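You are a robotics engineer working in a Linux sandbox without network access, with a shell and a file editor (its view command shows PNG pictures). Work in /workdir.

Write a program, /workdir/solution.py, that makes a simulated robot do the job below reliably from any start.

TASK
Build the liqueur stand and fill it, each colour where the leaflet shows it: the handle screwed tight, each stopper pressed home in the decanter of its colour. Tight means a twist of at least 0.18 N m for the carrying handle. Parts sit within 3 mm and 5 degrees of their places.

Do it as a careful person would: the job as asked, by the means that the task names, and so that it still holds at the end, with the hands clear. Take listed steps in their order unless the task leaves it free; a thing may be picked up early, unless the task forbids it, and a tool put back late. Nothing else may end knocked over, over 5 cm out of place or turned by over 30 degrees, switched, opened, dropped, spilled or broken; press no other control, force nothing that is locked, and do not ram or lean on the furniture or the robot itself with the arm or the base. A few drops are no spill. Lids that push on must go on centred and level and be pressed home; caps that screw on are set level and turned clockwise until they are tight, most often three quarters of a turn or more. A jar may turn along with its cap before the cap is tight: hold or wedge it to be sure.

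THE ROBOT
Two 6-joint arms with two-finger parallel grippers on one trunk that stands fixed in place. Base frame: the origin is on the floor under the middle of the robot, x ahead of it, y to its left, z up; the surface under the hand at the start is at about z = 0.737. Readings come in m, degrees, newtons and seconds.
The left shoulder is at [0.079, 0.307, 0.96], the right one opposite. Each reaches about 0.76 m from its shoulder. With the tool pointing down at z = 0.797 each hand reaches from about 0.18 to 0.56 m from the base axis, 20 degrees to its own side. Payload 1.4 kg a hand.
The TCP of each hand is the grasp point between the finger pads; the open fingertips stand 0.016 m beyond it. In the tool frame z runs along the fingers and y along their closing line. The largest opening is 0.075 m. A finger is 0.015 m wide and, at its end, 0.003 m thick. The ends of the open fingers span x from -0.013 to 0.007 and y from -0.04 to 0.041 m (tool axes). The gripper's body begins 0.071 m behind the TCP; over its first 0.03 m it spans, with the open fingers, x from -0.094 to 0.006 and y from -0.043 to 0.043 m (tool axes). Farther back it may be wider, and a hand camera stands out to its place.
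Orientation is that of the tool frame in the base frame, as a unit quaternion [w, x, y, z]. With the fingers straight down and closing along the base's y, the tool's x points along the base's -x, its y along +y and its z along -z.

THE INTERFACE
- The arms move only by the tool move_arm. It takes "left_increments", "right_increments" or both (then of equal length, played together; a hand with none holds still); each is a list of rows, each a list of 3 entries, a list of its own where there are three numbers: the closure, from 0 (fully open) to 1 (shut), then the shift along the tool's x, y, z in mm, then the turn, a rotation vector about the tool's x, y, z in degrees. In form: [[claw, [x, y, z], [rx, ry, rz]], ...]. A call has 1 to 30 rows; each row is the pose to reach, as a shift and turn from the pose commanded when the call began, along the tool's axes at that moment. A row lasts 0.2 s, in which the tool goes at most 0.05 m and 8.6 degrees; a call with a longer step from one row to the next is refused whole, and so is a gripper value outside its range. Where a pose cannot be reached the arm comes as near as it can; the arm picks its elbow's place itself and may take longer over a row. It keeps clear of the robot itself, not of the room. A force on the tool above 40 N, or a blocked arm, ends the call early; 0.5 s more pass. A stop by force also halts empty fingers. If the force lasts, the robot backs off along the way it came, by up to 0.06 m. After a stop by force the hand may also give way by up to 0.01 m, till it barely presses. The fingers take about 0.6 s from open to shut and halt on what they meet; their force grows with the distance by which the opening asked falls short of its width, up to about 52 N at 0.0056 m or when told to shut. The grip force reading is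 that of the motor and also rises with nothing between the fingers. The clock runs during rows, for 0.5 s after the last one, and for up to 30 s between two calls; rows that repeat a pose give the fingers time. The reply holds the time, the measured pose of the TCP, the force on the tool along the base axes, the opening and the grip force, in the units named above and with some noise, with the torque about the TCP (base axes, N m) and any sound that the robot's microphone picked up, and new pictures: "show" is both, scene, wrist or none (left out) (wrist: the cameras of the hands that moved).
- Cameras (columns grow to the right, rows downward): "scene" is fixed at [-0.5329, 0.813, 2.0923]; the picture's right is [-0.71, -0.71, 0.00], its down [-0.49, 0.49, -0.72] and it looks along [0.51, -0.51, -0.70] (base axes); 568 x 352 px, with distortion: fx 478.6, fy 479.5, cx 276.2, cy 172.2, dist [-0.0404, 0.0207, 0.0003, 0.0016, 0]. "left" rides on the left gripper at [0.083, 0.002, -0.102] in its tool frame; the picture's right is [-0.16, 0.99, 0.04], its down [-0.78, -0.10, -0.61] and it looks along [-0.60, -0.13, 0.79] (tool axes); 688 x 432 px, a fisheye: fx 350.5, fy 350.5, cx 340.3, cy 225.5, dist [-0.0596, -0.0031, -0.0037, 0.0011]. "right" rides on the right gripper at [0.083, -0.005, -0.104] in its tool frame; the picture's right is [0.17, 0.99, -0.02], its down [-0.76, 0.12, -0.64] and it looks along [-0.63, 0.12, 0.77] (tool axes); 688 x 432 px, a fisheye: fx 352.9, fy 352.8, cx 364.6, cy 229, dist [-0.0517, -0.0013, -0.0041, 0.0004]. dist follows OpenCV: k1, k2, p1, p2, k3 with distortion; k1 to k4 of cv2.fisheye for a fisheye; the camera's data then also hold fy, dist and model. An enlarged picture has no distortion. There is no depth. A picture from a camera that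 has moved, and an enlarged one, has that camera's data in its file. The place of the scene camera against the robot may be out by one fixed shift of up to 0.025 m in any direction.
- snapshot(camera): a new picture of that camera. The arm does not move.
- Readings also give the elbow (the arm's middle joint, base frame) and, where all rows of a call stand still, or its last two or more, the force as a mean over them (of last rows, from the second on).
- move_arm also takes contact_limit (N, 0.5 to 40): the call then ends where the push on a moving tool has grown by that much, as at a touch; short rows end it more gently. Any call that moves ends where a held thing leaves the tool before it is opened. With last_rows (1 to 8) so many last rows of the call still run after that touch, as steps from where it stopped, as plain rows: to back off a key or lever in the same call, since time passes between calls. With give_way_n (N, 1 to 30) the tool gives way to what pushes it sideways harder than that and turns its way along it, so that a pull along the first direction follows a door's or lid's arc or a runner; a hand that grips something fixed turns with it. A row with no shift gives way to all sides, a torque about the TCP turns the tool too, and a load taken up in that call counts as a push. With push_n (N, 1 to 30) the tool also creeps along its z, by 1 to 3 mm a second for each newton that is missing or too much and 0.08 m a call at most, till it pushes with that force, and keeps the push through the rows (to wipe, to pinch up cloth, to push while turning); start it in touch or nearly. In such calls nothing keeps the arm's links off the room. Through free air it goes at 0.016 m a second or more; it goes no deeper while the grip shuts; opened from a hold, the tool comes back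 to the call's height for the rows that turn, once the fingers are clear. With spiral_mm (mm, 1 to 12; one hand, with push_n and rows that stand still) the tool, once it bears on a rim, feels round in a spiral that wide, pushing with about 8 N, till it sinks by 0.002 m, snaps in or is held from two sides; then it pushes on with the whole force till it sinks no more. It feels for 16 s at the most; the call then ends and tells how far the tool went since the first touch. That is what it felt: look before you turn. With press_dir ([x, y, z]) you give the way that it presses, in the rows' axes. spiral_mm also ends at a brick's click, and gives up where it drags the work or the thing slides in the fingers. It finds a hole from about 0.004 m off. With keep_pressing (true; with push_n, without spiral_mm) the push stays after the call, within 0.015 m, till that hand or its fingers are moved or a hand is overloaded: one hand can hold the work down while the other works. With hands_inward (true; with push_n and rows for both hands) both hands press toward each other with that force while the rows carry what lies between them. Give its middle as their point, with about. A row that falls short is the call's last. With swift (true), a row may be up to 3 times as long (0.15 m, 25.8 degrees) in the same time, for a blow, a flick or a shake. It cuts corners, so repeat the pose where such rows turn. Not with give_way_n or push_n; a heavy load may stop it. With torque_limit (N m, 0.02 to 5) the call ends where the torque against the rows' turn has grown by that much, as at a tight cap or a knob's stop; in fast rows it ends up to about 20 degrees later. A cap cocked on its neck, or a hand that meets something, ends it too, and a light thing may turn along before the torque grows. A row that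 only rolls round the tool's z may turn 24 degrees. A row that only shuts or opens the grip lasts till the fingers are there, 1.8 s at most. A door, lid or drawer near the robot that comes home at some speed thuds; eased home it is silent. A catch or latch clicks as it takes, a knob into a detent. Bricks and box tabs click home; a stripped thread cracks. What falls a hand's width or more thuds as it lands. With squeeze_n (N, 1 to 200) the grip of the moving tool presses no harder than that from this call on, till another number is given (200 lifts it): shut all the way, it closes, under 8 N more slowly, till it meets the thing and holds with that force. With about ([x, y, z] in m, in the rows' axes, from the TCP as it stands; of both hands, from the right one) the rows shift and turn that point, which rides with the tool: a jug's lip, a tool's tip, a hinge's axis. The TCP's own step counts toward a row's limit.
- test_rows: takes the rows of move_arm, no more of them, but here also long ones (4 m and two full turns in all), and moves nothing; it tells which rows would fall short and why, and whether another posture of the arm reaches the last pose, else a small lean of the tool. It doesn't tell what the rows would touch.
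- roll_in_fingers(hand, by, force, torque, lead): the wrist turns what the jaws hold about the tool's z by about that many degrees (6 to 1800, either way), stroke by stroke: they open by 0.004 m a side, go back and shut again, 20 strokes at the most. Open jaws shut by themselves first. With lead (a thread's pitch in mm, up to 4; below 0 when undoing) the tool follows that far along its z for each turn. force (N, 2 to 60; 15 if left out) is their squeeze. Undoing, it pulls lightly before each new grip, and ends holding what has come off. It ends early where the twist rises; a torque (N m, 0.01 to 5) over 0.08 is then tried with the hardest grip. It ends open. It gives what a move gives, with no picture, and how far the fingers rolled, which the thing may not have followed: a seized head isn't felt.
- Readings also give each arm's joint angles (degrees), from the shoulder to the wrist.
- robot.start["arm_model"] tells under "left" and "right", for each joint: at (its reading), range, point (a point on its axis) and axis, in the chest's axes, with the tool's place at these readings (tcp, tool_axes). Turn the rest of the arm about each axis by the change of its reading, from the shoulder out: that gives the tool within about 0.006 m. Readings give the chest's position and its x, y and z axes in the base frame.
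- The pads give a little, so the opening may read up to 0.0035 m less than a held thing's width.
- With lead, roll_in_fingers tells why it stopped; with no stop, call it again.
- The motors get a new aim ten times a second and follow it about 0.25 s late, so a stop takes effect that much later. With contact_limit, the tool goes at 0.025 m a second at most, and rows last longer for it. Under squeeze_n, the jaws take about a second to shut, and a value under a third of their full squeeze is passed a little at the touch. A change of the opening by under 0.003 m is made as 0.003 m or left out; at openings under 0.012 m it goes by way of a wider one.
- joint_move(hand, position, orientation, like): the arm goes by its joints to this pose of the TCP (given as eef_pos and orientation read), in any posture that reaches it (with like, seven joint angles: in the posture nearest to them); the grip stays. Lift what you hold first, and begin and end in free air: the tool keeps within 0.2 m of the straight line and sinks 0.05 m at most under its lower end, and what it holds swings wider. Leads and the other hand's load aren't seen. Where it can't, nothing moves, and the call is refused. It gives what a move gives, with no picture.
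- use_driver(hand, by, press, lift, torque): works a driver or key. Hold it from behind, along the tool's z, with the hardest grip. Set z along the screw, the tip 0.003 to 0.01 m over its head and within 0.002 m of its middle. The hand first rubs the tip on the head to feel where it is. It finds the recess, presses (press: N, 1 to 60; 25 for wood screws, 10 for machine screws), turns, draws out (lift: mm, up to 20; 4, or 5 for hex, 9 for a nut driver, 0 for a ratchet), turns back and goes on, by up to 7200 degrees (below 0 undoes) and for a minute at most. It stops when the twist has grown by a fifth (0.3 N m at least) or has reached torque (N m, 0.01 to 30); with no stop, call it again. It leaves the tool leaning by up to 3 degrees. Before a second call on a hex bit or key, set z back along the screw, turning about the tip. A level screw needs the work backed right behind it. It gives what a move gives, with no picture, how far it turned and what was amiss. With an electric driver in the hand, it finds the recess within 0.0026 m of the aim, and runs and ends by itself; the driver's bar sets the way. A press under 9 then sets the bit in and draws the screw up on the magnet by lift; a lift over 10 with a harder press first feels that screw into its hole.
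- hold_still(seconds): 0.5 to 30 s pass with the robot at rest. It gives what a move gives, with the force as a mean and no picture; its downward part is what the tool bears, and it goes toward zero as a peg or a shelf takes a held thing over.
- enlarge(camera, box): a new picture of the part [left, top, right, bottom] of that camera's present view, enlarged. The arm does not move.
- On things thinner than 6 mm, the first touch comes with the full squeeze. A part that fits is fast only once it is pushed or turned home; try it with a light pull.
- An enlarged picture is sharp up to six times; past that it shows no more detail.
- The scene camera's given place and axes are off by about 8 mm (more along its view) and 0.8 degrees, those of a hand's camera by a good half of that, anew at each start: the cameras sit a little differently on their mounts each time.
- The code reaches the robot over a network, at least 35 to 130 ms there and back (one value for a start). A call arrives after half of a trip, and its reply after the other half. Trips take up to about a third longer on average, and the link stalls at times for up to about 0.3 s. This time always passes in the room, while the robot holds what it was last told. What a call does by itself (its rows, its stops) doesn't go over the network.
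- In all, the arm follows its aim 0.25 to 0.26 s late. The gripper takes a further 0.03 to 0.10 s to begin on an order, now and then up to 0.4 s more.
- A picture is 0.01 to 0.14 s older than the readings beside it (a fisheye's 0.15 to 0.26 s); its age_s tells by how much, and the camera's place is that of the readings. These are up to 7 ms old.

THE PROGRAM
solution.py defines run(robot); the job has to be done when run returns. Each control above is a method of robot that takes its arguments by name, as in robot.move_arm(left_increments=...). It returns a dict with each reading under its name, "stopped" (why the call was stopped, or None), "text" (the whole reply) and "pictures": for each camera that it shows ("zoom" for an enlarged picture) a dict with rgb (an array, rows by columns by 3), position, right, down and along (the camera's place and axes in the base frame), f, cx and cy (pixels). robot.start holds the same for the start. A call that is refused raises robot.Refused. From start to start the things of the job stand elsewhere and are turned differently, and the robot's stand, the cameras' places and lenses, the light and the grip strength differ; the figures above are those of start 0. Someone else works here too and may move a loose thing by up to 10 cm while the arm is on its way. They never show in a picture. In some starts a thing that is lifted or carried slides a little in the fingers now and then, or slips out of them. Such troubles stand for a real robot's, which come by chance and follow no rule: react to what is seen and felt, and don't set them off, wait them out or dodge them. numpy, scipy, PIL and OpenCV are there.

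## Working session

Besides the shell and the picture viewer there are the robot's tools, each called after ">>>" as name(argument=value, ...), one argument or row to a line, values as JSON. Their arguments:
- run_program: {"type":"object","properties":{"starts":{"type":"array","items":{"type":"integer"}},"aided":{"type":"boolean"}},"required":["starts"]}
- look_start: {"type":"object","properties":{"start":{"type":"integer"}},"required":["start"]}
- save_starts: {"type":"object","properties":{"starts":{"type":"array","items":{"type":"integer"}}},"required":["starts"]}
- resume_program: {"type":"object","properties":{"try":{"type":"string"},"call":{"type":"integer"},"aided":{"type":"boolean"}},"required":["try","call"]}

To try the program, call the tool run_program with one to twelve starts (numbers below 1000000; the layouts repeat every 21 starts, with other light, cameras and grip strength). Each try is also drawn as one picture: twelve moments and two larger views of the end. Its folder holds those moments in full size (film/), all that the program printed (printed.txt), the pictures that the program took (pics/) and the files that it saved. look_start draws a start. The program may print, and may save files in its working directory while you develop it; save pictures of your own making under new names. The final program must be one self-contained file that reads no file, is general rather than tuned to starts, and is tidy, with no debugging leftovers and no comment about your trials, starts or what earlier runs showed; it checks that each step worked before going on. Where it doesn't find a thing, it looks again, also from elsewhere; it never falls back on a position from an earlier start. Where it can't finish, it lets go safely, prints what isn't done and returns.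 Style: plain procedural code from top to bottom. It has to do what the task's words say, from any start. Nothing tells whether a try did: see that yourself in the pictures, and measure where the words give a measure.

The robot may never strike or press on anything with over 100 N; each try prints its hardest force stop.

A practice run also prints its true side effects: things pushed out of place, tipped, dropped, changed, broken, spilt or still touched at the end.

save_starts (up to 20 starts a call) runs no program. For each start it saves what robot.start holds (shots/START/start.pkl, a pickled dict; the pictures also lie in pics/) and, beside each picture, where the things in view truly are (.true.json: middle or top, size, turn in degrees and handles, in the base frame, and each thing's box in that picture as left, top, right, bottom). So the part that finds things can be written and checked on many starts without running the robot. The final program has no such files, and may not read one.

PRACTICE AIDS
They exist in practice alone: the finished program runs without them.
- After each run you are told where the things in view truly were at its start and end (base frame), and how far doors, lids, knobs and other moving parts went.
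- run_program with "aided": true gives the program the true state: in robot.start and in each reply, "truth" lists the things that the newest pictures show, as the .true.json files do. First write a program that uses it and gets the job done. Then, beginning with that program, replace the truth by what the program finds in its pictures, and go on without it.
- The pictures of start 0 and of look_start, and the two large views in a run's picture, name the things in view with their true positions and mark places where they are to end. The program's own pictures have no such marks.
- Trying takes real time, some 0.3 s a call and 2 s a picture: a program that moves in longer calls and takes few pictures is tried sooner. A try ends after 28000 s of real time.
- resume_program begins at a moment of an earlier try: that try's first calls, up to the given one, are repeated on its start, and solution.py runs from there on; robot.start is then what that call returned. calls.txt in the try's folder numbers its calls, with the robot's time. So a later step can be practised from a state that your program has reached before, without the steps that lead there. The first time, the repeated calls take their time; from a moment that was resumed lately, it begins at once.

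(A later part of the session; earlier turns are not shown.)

View /workdir/v/a.png

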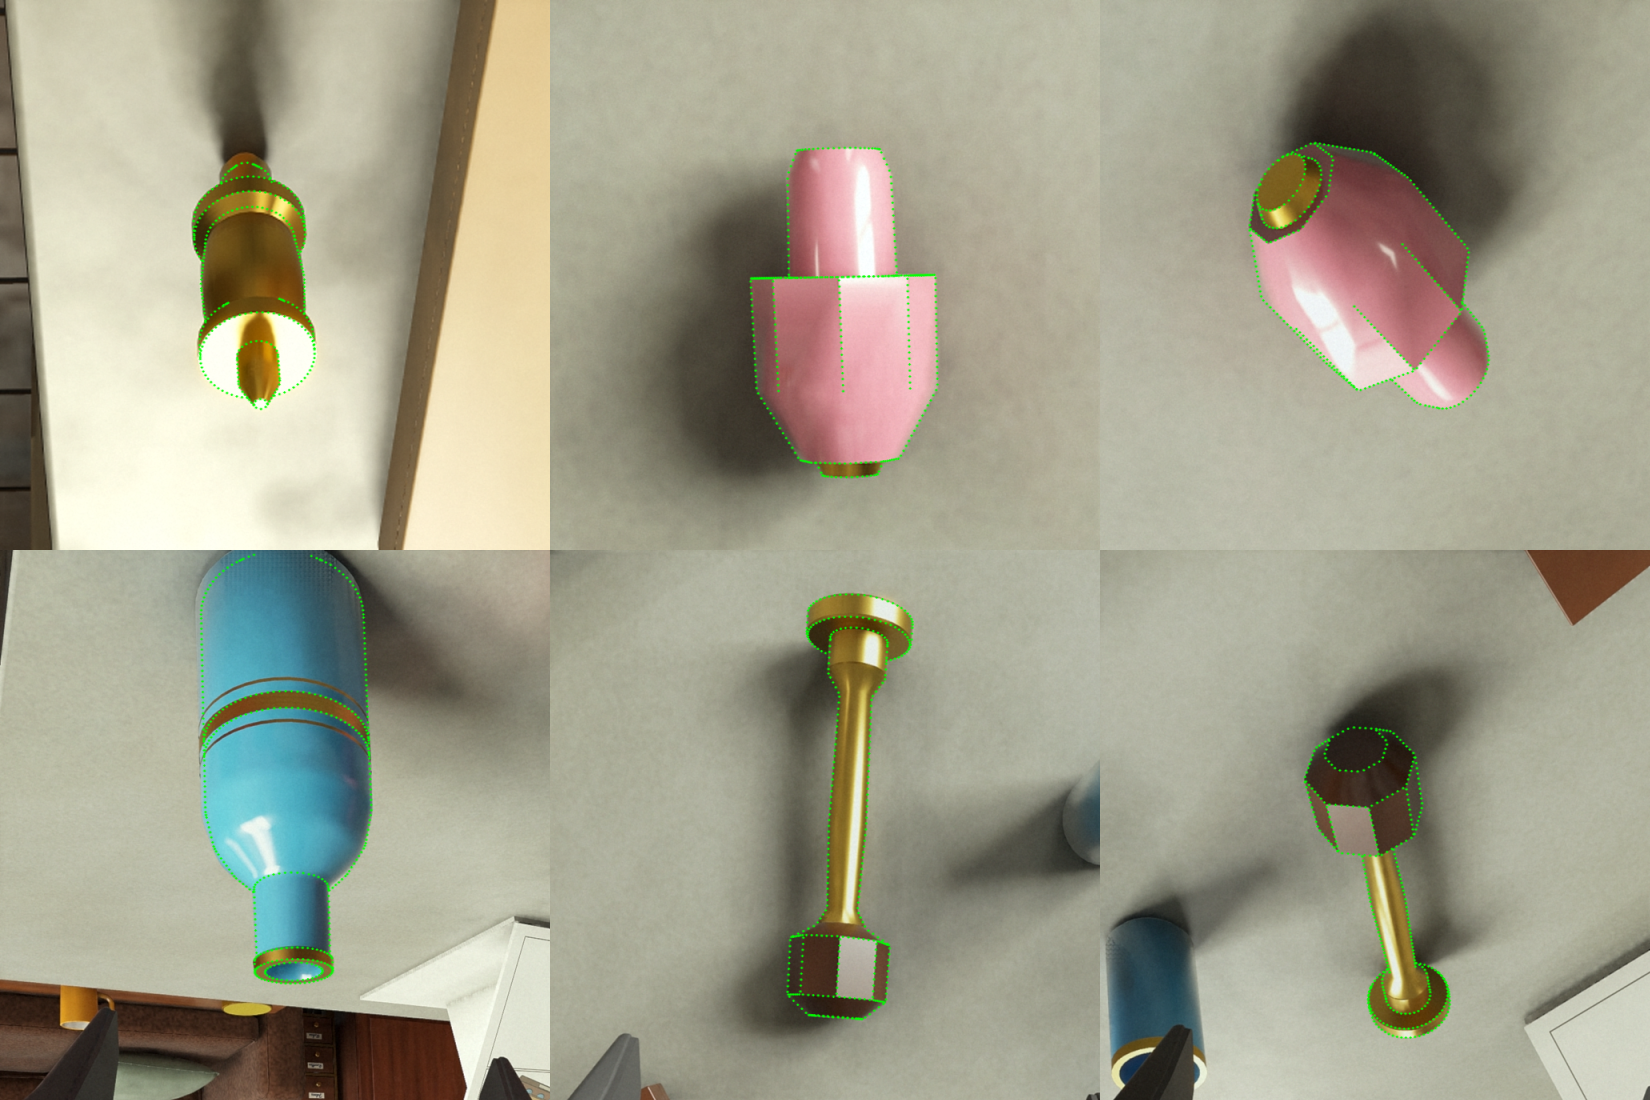

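```bash
cd /workdir; ls -la . dev src runs shots | head -150; wc -l src/* dev/*
```

```text
.:
total 44
drwxr-xr-x  9 agent agent 4096 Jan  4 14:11 .
drwxr-xr-x 22 root  root  4096 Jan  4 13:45 ..
drwxr-xr-x  2 agent agent 4096 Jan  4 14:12 dev
drwxr-xr-x  2 agent agent 4096 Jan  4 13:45 pics
drwxr-xr-x  7 agent agent 4096 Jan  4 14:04 runs
drwxr-xr-x 30 agent agent 4096 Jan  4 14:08 shots
-rw-r--r--  1 agent agent 7805 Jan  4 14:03 solution.py
drwxr-xr-x  2 agent agent 4096 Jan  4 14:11 src
drwxr-xr-x  3 agent agent 4096 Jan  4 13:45 start0
drwxr-xr-x  2 agent agent 4096 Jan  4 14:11 v

dev:
total 88
drwxr-xr-x 2 agent agent 4096 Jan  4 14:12 .
drwxr-xr-x 9 agent agent 4096 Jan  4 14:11 ..
-rw-r--r-- 1 agent agent 4265 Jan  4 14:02 a1.py
-rw-r--r-- 1 agent agent 2336 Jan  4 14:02 a2.py
-rw-r--r-- 1 agent agent 3161 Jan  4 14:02 a3.py
-rw-r--r-- 1 agent agent 1195 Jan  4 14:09 a4.py
-rw-r--r-- 1 agent agent  535 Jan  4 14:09 a5.py
-rw-r--r-- 1 agent agent 1828 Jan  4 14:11 a6.py
-rw-r--r-- 1 agent agent 1139 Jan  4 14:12 a6b.py
-rw-r--r-- 1 agent agent  856 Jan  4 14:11 a7.py
-rw-r--r-- 1 agent agent 1121 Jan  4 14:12 a8.py
-rw-r--r-- 1 agent agent 2026 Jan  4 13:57 e1.py
-rw-r--r-- 1 agent agent 3647 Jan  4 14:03 e2.py
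-rw-r--r-- 1 agent agent 1873 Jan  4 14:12 geofit.py
-rw-r--r-- 1 agent agent 4158 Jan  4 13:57 k.py
-rw-r--r-- 1 agent agent 2014 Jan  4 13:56 kin0.py
-rw-r--r-- 1 agent agent 1501 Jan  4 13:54 layout.py
-rw-r--r-- 1 agent agent  675 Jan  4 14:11 lib.py
-rw-r--r-- 1 agent agent  767 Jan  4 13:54 mont.py
-rw-r--r-- 1 agent agent  609 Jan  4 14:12 rep.py

runs:
total 28
drwxr-xr-x 7 agent agent 4096 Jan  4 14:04 .
drwxr-xr-x 9 agent agent 4096 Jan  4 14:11 ..
drwxr-xr-x 4 agent agent 4096 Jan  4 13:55 003_start0
drwxr-xr-x 4 agent agent 4096 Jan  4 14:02 004_start0
drwxr-xr-x 4 agent agent 4096 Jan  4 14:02 004_start13
drwxr-xr-x 4 agent agent 4096 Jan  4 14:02 004_start5
drwxr-xr-x 4 agent agent 4096 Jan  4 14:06 005_start5

shots:
total 120
drwxr-xr-x 30 agent agent 4096 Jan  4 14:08 .
drwxr-xr-x  9 agent agent 4096 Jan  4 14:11 ..
drwxr-xr-x  3 agent agent 4096 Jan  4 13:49 0
drwxr-xr-x  3 agent agent 4096 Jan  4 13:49 1
drwxr-xr-x  3 agent agent 4096 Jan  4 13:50 10
drwxr-xr-x  3 agent agent 4096 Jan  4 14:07 1000
drwxr-xr-x  3 agent agent 4096 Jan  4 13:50 11
drwxr-xr-x  3 agent agent 4096 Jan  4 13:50 12
drwxr-xr-x  3 agent agent 4096 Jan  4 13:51 13
drwxr-xr-x  3 agent agent 4096 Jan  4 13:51 14
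drwxr-xr-x  3 agent agent 4096 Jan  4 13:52 15
drwxr-xr-x  3 agent agent 4096 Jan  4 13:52 16
drwxr-xr-x  3 agent agent 4096 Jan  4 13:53 17
drwxr-xr-x  3 agent agent 4096 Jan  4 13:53 18
drwxr-xr-x  3 agent agent 4096 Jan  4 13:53 19
drwxr-xr-x  3 agent agent 4096 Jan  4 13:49 2
drwxr-xr-x  3 agent agent 4096 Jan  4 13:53 20
drwxr-xr-x  3 agent agent 4096 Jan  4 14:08 21
drwxr-xr-x  3 agent agent 4096 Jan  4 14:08 22
drwxr-xr-x  3 agent agent 4096 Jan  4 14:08 26
drwxr-xr-x  3 agent agent 4096 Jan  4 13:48 3
drwxr-xr-x  3 agent agent 4096 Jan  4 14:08 35
drwxr-xr-x  3 agent agent 4096 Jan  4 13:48 4
drwxr-xr-x  3 agent agent 4096 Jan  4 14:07 42
drwxr-xr-x  3 agent agent 4096 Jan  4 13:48 5
drwxr-xr-x  3 agent agent 4096 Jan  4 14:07 54321
drwxr-xr-x  3 agent agent 4096 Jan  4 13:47 6
drwxr-xr-x  3 agent agent 4096 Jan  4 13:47 7
drwxr-xr-x  3 agent agent 4096 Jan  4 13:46 8
drwxr-xr-x  3 agent agent 4096 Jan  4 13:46 9

src:
total 32
drwxr-xr-x 2 agent agent 4096 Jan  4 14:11 .
drwxr-xr-x 9 agent agent 4096 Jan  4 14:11 ..
-rw-r--r-- 1 agent agent 2881 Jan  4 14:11 10_head.py
-rw-r--r-- 1 agent agent 8870 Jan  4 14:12 20_shapes.py
-rw-r--r-- 1 agent agent 7953 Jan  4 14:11 30_fit.py
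  109 src/10_head.py
  193 src/20_shapes.py
  152 src/30_fit.py
   75 dev/a1.py
   40 dev/a2.py
   44 dev/a3.py
   22 dev/a4.py
    7 dev/a5.py
   29 dev/a6.py
   22 dev/a6b.py
   15 dev/a7.py
   17 dev/a8.py
   38 dev/e1.py
   54 dev/e2.py
   29 dev/geofit.py
   90 dev/k.py
   38 dev/kin0.py
   25 dev/layout.py
   12 dev/lib.py
   13 dev/mont.py
   16 dev/rep.py
 1040 total
```

```bash
cd /workdir; cat src/10_head.py src/20_shapes.py src/30_fit.py
```

```text
"""Build the liqueur stand and fill it as its leaflet shows.

The hand cameras first calibrate both arms on the stand's base. Each part is then found by
matching its outline, measured again in the fingers, and led into its place by sight.
Poses are 4 x 4 matrices; lengths are in metres unless a name or a comment says otherwise.
"""
import itertools

import cv2
import numpy as np
from scipy.spatial.transform import Rotation

MM = 0.001
DEG = np.pi / 180
UP = np.array([0.0, 0.0, 1.0])
SIDE = {"left": 1, "right": -1}
OTHER = {"left": "right", "right": "left"}

# What is known of the room and of each arm; run() fills both.
world = {}
arms = {}


# ---------------------------------------------------------------- poses

def unit(v):
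    v = np.asarray(v, float)
    return v / np.maximum(np.linalg.norm(v, axis=-1, keepdims=True), 1e-12)


def length(v):
    return np.linalg.norm(v, axis=-1)


def turn(vector):
    return Rotation.from_rotvec(vector).as_matrix()


def turn_vector(matrix):
    return Rotation.from_matrix(matrix).as_rotvec()


def about(axis, angle):
    """Rotations about the x, y or z axis (0, 1, 2), for one angle or an array of them."""
    angle = np.asarray(angle, float)
    out = np.zeros(angle.shape + (3, 3))
    i, j = (axis + 1) % 3, (axis + 2) % 3
    out[..., axis, axis] = 1
    out[..., i, i] = out[..., j, j] = np.cos(angle)
    out[..., j, i] = np.sin(angle)
    out[..., i, j] = -out[..., j, i]
    return out


def pose(position=(0, 0, 0), axes=np.eye(3)):
    position = np.asarray(position, float)
    out = np.zeros(np.broadcast_shapes(position.shape[:-1], axes.shape[:-2]) + (4, 4))
    out[..., :3, :3] = axes
    out[..., :3, 3] = position
    out[..., 3, 3] = 1
    return out


def rotate(axes, v):
    return (axes @ np.asarray(v, float)[..., None])[..., 0]


def inverse(T):
    axes = np.swapaxes(T[..., :3, :3], -1, -2)
    return pose(-rotate(axes, T[..., :3, 3]), axes)


def nudge(x):
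    """The pose made of a rotation vector and a shift."""
    return pose(x[..., 3:], turn(x[..., :3]))


def as_nudge(T):
    return np.concatenate([turn_vector(T[..., :3, :3]), T[..., :3, 3]], axis=-1)


def shifted(T, shift):
    return pose(T[..., :3, 3] + shift, T[..., :3, :3])


def to_world(T, points):
    return np.asarray(points) @ T[:3, :3].T + T[:3, 3]


def to_local(T, points):
    return (np.asarray(points) - T[:3, 3]) @ T[:3, :3]


def align(a, b):
    """The least rotation that takes direction a to direction b."""
    axis = np.cross(a, b)
    return turn(unit(axis) * np.arctan2(length(axis), np.dot(a, b)))


def between(A, B, share):
    share = np.asarray(share, float)[..., None]
    spin = turn_vector(A[:3, :3].T @ B[:3, :3])
    return pose(A[:3, 3] + share * (B[:3, 3] - A[:3, 3]), A[:3, :3] @ turn(share * spin))


def wrap(angle, period=2 * np.pi):
    return (angle + period / 2) % period - period / 2


# ---------------------------------------------------------------- shapes of the things
# All in mm for a set of nominal size; world["scale"] is measured on the base.

# Turned parts: (height, radius) from the foot up, and which of these corners are eight-sided.
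PROFILE = {
    "pillar": [(0, 2.2), (2.5, 3.8), (10, 3.8), (10, 8), (13, 8), (15, 6), (24, 7.2), (33, 6),
               (35, 8), (38, 8), (38, 2.9), (43, 2.9), (48, 1.1)],
    "glass": [(0, 13), (2, 15), (52, 15), (56, 15), (56, 12.5)],
    "decanter": [(0, 24), (2, 26), (44, 26), (50, 26), (66, 26), (76, 24), (84, 18.5), (91, 11.3),
                 (114, 11), (114, 12), (117.6, 12), (117.6, 9)],
    "stopper": [(0, 5.5), (3.2, 7.0), (15, 7.25), (15, 12.5), (29, 12.5), (38, 7), (38, 4.4), (40, 3.8)],
    "handle": [(0, 16), (5, 16), (6, 15), (6, 9), (15, 9), (21, 5), (59, 6), (85, 4.9), (90, 8),
               (95, 16), (113, 16), (119, 9)],
    "post": [(22, 9), (50, 9), (50, 4), (65, 4), (67, 2.9)],
}
EIGHT_SIDED = {"stopper": (3, 4, 5), "handle": (8, 9, 10, 11)}
GILT_BORDERS = {"glass": (2,), "decanter": (2, 3)}

# Slabs: half length, half width, thickness; and their holes: x, y, radius.
SLAB = {"base": (122, 87, 22), "plate": (115, 81, 5), "rack": (140, 22, 20)}
CORNERS = [(x, y) for x in (-103, 103) for y in (-68, 68)]
BACK_ROW = [(-58, 56), (0, 56), (58, 56)]
FRONT_ROW = [(-58, -56), (0, -56), (58, -56)]
MIDDLE_ROW = [(-55, 0), (55, 0)]
HOLES = {
    "base": [(x, y, 4.1) for x, y in CORNERS],
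    "plate": ([(x, y, 4.0) for x, y in CORNERS] + [(0, 0, 4.8)]
              + [(x, y, 16) for x, y in BACK_ROW + FRONT_ROW] + [(x, y, 27) for x, y in MIDDLE_ROW]),
    "rack": [],
}
GILT_RING = 2.0


def sized(mm):
    return np.asarray(mm, float) * MM * world["scale"]


def height_of(kind):
    return float(sized(PROFILE[kind][-1][0] if kind in PROFILE else SLAB[kind][2]))


def radius_of(kind):
    return float(sized(max(r for _, r in PROFILE[kind])))


def middle_of(thing):
    return to_world(thing["T"], np.mean(bounds(thing), axis=0))


def upright(thing):
    return thing["T"][2, 2] > 0.7


def bounds(thing):
    kind = thing["kind"]
    if kind in PROFILE:
        r = radius_of(kind)
        return np.array([[-r, -r, 0], [r, r, height_of(kind)]])
    if kind in SLAB:
        a, b, c = sized(SLAB[kind])
        return np.array([[-a, -b, 0], [a, b, height_of("post") if kind == "base" else c]])
    return np.asarray(thing["box"], float)


def box_distance(points, low, high):
    out = np.maximum(low - points, points - high)
    return length(np.maximum(out, 0)) + np.minimum(out.max(-1), 0)


def turned_distance(kind, points):
    profile = sized(PROFILE[kind])
    r, z = np.hypot(points[..., 0], points[..., 1]), points[..., 2]
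    if kind in EIGHT_SIDED:
        z0, z1 = profile[[EIGHT_SIDED[kind][0], EIGHT_SIDED[kind][-1]], 0]
        flat = np.cos(wrap(np.arctan2(points[..., 1], points[..., 0]) - np.pi / 8, np.pi / 4)) / np.cos(np.pi / 8)
        r = np.where((z > z0) & (z < z1), r * flat, r)
    chain = np.vstack([[profile[0, 0], 0], profile, [profile[-1, 0], 0]])
    step = np.diff(chain, axis=0)
    dz, dr = z[..., None] - chain[:-1, 0], r[..., None] - chain[:-1, 1]
    along = np.clip((dz * step[:, 0] + dr * step[:, 1]) / ((step ** 2).sum(1) + 1e-15), 0, 1)
    gap = np.sqrt(((dz - along * step[:, 0]) ** 2 + (dr - along * step[:, 1]) ** 2).min(-1))
    heights = profile[:, 0] + 1e-9 * np.arange(len(profile))
    return np.where(r < np.interp(z, heights, profile[:, 1], left=-1, right=-1), -gap, gap)


def finger_distance(points, opening):
    """Both fingers and their cross bar, in the tool frame."""
    x, y, z = points[..., 0], np.abs(points[..., 1]) - opening / 2, points[..., 2]
    slant = np.minimum((-0.021 + z - x) * 0.707, (0.005 + z - 0.55 * x) * 0.876)
    thick = np.maximum(0.003 + 0.17 * (TIP - z), 0.0047 - 0.335 * z)
    finger = np.maximum.reduce([x - 0.007, z - TIP, slant, -y, (y - thick) * 0.95, -0.097 - x, -0.07 - z])
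    bar = box_distance(points, np.array([-0.097, -0.045, -0.09]), np.array([0.007, 0.045, -0.055]))
    return np.minimum(finger, bar)


def distance(thing, points):
    """Signed distance from a thing's surface, of points given in its own frame."""
    kind = thing["kind"]
    if kind in PROFILE:
        return turned_distance(kind, points)
    if kind == "fingers":
        return finger_distance(points, thing["opening"])
    if kind not in SLAB:
        return box_distance(points, *bounds(thing))
    a, b, c = sized(SLAB[kind])
    gap = box_distance(points, np.array([-a, -b, 0]), np.array([a, b, c]))
    if kind == "base":
        return np.minimum(gap, turned_distance("post", points))
    for x, y, r in sized(HOLES[kind]).reshape(-1, 3):
        gap = np.maximum(gap, r - np.hypot(points[..., 0] - x, points[..., 1] - y))
    return gap


def hides(thing, eye, points, margin):
    """Which points the thing, grown by margin, hides from the eye (all in the thing's frame)."""
    low, high = bounds(thing) + [[-abs(margin)], [abs(margin)]]
    ray = eye - points
    ray[np.abs(ray) < 1e-9] = 1e-9
    a, b = (low - points) / ray, (high - points) / ray
    enter, leave = np.maximum(np.minimum(a, b).max(1), 0), np.minimum(np.maximum(a, b).min(1), 1)
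    hidden = enter < leave
    if hidden.any():
        share = enter[hidden, None] + (leave - enter)[hidden, None] * np.linspace(0.05, 1, 22) ** 1.5
        samples = points[hidden, None] + ray[hidden, None] * share[..., None]
        hidden[hidden] = (distance(thing, samples) < margin).any(1)
    return hidden


def line_points(a, b, step):
    a, b = np.asarray(a, float), np.asarray(b, float)
    count = int(length(b - a) / step + 0.7)
    share = (np.arange(count)[:, None] + 0.5) / max(count, 1)
    return np.hstack([a + share * (b - a), np.tile(unit(b - a), (count, 1))])


def ring_points(x, y, z, r, step, eight_sided=False):
    count = 8 * max(1, int(2 * np.pi * r / step / 8 + 0.7))
    angle = (np.arange(count) + 0.5) * 2 * np.pi / count
    normal = angle - wrap(angle - np.pi / 8, np.pi / 4) if eight_sided else angle
    reach = r * np.cos(np.pi / 8) / np.cos(angle - normal) if eight_sided else r
    return np.stack([x + reach * np.cos(angle), y + reach * np.sin(angle), z + 0 * angle,
                     -np.sin(normal), np.cos(normal), 0 * angle], axis=1)


def turned_outline(kind, eye, step):
    profile = sized(PROFILE[kind])
    eight = EIGHT_SIDED.get(kind, ())
    chain = np.vstack([[profile[0, 0], 0], profile, [profile[-1, 0], 0]])
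    normals = unit(np.diff(chain, axis=0)) * [1, -1]
    far, bearing = np.hypot(eye[0], eye[1]), np.arctan2(eye[1], eye[0])
    parts = []
    for i, (z, r) in enumerate(profile):
        ring = ring_points(0, 0, z, r, step, i in eight)
        outward = ring[:, 4] * eye[0] - ring[:, 3] * eye[1] - r
        below, above = (nr * outward + nz * (eye[2] - z) > 0 for nr, nz in normals[i:i + 2])
        marked = normals[i] @ normals[i + 1] < 0.72 or i in GILT_BORDERS.get(kind, ()) or i == len(profile) - 1
        parts.append(ring[below | above if marked else below != above])
        nr, nz = normals[i + 1]
        if i + 1 == len(profile) or nr < 0.05:
            continue
        cosine = (r - nz * (eye[2] - z) / nr) / max(far, 1e-9)
        angles = bearing + np.arccos(cosine) * np.array([1, -1]) if abs(cosine) < 1 else np.zeros(0)
        if i in eight and i + 1 in eight:
            angles = np.arange(8) * np.pi / 4 if nr > 0.99 else angles - wrap(angles, np.pi / 4)
        for angle in angles:
            parts.append(line_points(*[(q * np.cos(angle), q * np.sin(angle), h) for h, q in profile[i:i + 2]], step))
    return parts


def slab_outline(kind, eye, step, pixel):
    a, b, c = sized(SLAB[kind])
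    face = c if eye[2] > c / 2 else 0.0
    corners = np.array([[a, b, face], [-a, b, face], [-a, -b, face], [a, -b, face]])
    parts = []
    for p, q in zip(corners, np.roll(corners, -1, axis=0)):
        outward = np.cross(unit(q - p), UP)
        side_width = c * (unit(eye - (p + q) / 2) @ outward)
        # A side that shows only as a sliver puts two edges too close together to tell apart.
        if not 0 < side_width < 5 * pixel:
            parts.append(line_points(p, q, 2 * step))
    for x, y, r in HOLES[kind]:
        gilt = GILT_RING if r > 10 and face else 0
        parts.append(ring_points(*sized([x, y]), face, sized(r + gilt), step * (1.5 if r > 10 else 0.4)))
    return parts + (turned_outline("post", eye, step * 0.6) if kind == "base" else [])


def outline(kind, eye, step, pixel=0.0):
    """Points and directions along the edges that a thing shows to an eye, in its own frame."""
    edges = np.vstack(turned_outline(kind, eye, step) if kind in PROFILE else slab_outline(kind, eye, step, pixel))
    edges = edges[~hides({"kind": kind}, eye, edges[:, :3], -0.08 * MM)]
    return edges[:, :3], edges[:, 3:]


# ---------------------------------------------------------------- fitting shapes to pictures

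def project(view, points):
    """Pixels of points given in the camera's frame."""
    return view["f"] * points[..., :2] / np.maximum(points[..., 2:], 1e-3) + view["centre"]


def in_picture(view, pixels, border=3):
    return ((pixels > border) & (pixels < np.array(view["rgb"].shape[1::-1]) - 1 - border)).all(-1)


def sample(image, pixels):
    pixels = np.asarray(pixels, np.float32)
    flat = pixels.reshape(-1, pixels.shape[-2], 2)
    values = cv2.remap(image, flat, None, cv2.INTER_LINEAR, borderMode=cv2.BORDER_REPLICATE)
    return values.reshape(pixels.shape[:-1] + image.shape[2:])


def contrast(view, blur):
    """Brightness and two colour differences, weighted so that a change of colour counts most."""
    if blur not in view["cache"]:
        mix = np.array([[0.2, 0.2, 0.2], [1.0, -1.0, 0.0], [0.5, 0.5, -1.0]], np.float32)
        view["cache"][blur] = cv2.GaussianBlur(cv2.transform(view["rgb"].astype(np.float32), mix), (0, 0), blur)
    return view["cache"][blur]


def unhidden(view, points, skip=None):
    """Which points (camera frame) are hidden neither by the fingers nor by another known thing."""
    free = np.ones(len(points), bool)
    for thing in view["fingers"] + world["things"]:
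        if thing is not skip and thing["T"] is not None and not thing.get("rough"):
            local = inverse(thing["T"]) @ view["T"]
            margin = 0.8 * MM if thing["kind"] == "fingers" or thing["kind"] in PROFILE else -MM
            free[free] = ~hides(thing, local[:3, 3], to_world(local, points[free]), margin)
    return free


def seen_outline(view, thing, X, spacing):
    """The edge points of a thing at pose X in the camera's frame that this picture can show."""
    eye = inverse(X)[:3, 3]
    pixel = max(to_world(X, np.mean(bounds(thing), axis=0))[2], 0.08) / view["f"]
    points, along = outline(thing["kind"], eye, min(spacing * pixel, 5 * MM), pixel)
    placed = to_world(X, points)
    keep = in_picture(view, project(view, placed), 5) & (placed[:, 2] > 0.02)
    keep[keep] = unhidden(view, placed[keep], thing)
    return points[keep], along[keep]


def pixels_and_normals(view, X, points, along):
    pixels = project(view, to_world(X, points))
    tangent = unit(project(view, to_world(X, points + 1e-4 * along)) - pixels)
    return pixels, tangent[:, ::-1] * [1, -1]


def edge_profiles(view, pixels, normals, reach):
    """Edge strength across each outline point; edges that run another way count less."""
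    blur = 0.8 if reach < 5 else 1.4 if reach < 14 else 2.5
    image = contrast(view, blur)
    offsets = np.linspace(-1.2, 1.2, 25) * reach
    tangent = normals[:, None, ::-1] * [1, -1] * blur
    across = normals[:, None] * blur * 0.7
    middle = pixels[:, None] + normals[:, None] * offsets[:, None]
    a, b, c, d = (sample(image, middle + i * across + j * tangent) for i in (1, -1) for j in (1, -1))
    return offsets, np.maximum(length(a + b - c - d) - 0.7 * length(a - b + c - d), 0)


def nearest_edges(view, pixels, normals, reach):
    """For each outline point: how far off its edge lies, and how clear that edge is (0 to 1)."""
    offsets, strength = edge_profiles(view, pixels, normals, reach)
    before, here, after = strength[:, :-2], strength[:, 1:-1], strength[:, 2:]
    merit = np.sqrt(here) * (here >= before) * (here > after) * np.exp(-0.5 * (offsets[1:-1] / reach / 0.8) ** 2)
    best = np.arange(len(pixels)), merit.argmax(1)
    a, b, c = before[best], here[best], after[best]
    fine = np.clip(0.5 * (a - c) / np.minimum(a - 2 * b + c, -1e-6), -0.5, 0.5)
    return offsets[1:-1][best[1]] + fine * (offsets[1] - offsets[0]), (merit[best] > 0) * b ** 2 / (b ** 2 + 50)


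def edge_map(view, shrink):
    """How clearly an edge of each of eight directions passes each pixel of the shrunk picture."""
    key = ("edges", shrink)
    if key not in view["cache"]:
        image = cv2.resize(contrast(view, 0.8), None, fx=1 / shrink, fy=1 / shrink, interpolation=cv2.INTER_AREA)
        gx, gy = cv2.Sobel(image, -1, 1, 0, scale=0.25), cv2.Sobel(image, -1, 0, 1, scale=0.25)
        total = np.ones((1, 3), np.float32)
        xx, xy, yy = (cv2.transform(g, total) for g in (gx * gx, gx * gy, gy * gy))
        layers = []
        for angle in np.arange(8) * np.pi / 4:
            match = np.maximum(((xx - yy) * float(np.cos(angle)) + xy * float(2 * np.sin(angle))) / (xx + yy + 60), 0)
            layers.append((255 * cv2.GaussianBlur(match * match, (0, 0), 0.7)).astype(np.uint8))
        view["cache"][key] = np.array(layers)
    return view["cache"][key]


def edge_support(view, pixels, normals, shrink):
    layers = edge_map(view, shrink)
    layer = np.rint(np.arctan2(normals[..., 1], normals[..., 0]) * 8 / np.pi).astype(int) % 8
    cell = np.clip(((pixels + 0.5) / shrink).astype(np.int32), 0, np.array(layers.shape[:0:-1]) - 1)
    return layers[layer, cell[..., 1], cell[..., 0]] / np.float32(255)


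def slide_outline(view, thing, X, doubt):
    """Shift the thing across the line of sight, within doubt, to where its outline fits best."""
    points, along = seen_outline(view, thing, X, 9)
    if len(points) < 12:
        return X
    pixels, normals = pixels_and_normals(view, X, points, along)
    pixel = to_world(X, points)[:, 2].mean() / view["f"]
    reach = doubt / pixel
    shrink = 1 if reach < 10 else 2 if reach < 30 else 4
    steps = np.arange(-int(reach / shrink), int(reach / shrink) + 1) * shrink
    shifts = np.array(list(itertools.product(steps, steps)), np.float32)
    score = edge_support(view, pixels.astype(np.float32) + shifts[:, None], normals, shrink).mean(1)
    best = shifts[np.argmax(score * (1 - 0.12 * (length(shifts) / reach) ** 2))]
    return shifted(X, np.append(best * pixel, 0))


def fit(view, thing, spread, doubt=0.0, reaches=(9, 5, 3, 2, 2)):
    """Fit a thing's outline to one picture, starting from where it is thought to be.

    spread is how far its turn (degrees) and place (mm) may be out, along its own axes about its
    middle. Returns its pose in the camera's frame, the share of its outline that was matched,
    and the information that the picture holds on that pose; None where too little of it shows.
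    """
    centre = pose(np.mean(bounds(thing), axis=0))
    start = inverse(view["T"]) @ thing["T"]
    stiffness = np.diag(1 / (np.asarray(spread, float) * np.repeat([DEG, MM], 3)) ** 2)
    X = slide_outline(view, thing, start, doubt) if doubt else start
    for reach in reaches:
        points, along = seen_outline(view, thing, X, 7)
        if len(points) < 12:
            return None
        pixels, normals = pixels_and_normals(view, X, points, along)
        offset, clear = nearest_edges(view, pixels, normals, reach)
        found = pixels + normals * offset[:, None]
        # Neighbouring edge points err together, so many of them count as few.
        worth = min(1.0, 40 / len(points)) / 0.4 ** 2
        for _ in range(3):
            placed = to_world(X, points)
            miss = ((found - project(view, placed)) * normals).sum(1)
            slope = np.column_stack([normals, -(normals * placed[:, :2]).sum(1) / placed[:, 2]])
            slope = (slope * view["f"] / placed[:, 2:]) @ X[:3, :3]
            J = np.hstack([np.cross(points - centre[:3, 3], slope), slope])
            weight = worth * clear / (1 + (miss / (0.15 + 0.3 * reach)) ** 2) ** 1.5
            info = J.T @ (J * weight[:, None])
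            pull = as_nudge(inverse(X @ centre) @ start @ centre)
            step = np.linalg.solve(info + stiffness, J.T @ (weight * miss) + stiffness @ pull)
            X = X @ centre @ nudge(step) @ inverse(centre)
    tolerance = max(1.0, 0.15 * MM * view["f"] / placed[:, 2].mean())
    return {"X": X, "T": view["T"] @ X, "match": float(np.mean(clear * (np.abs(miss) < tolerance))),
            "info": info, "centre": centre, "count": len(points)}
```

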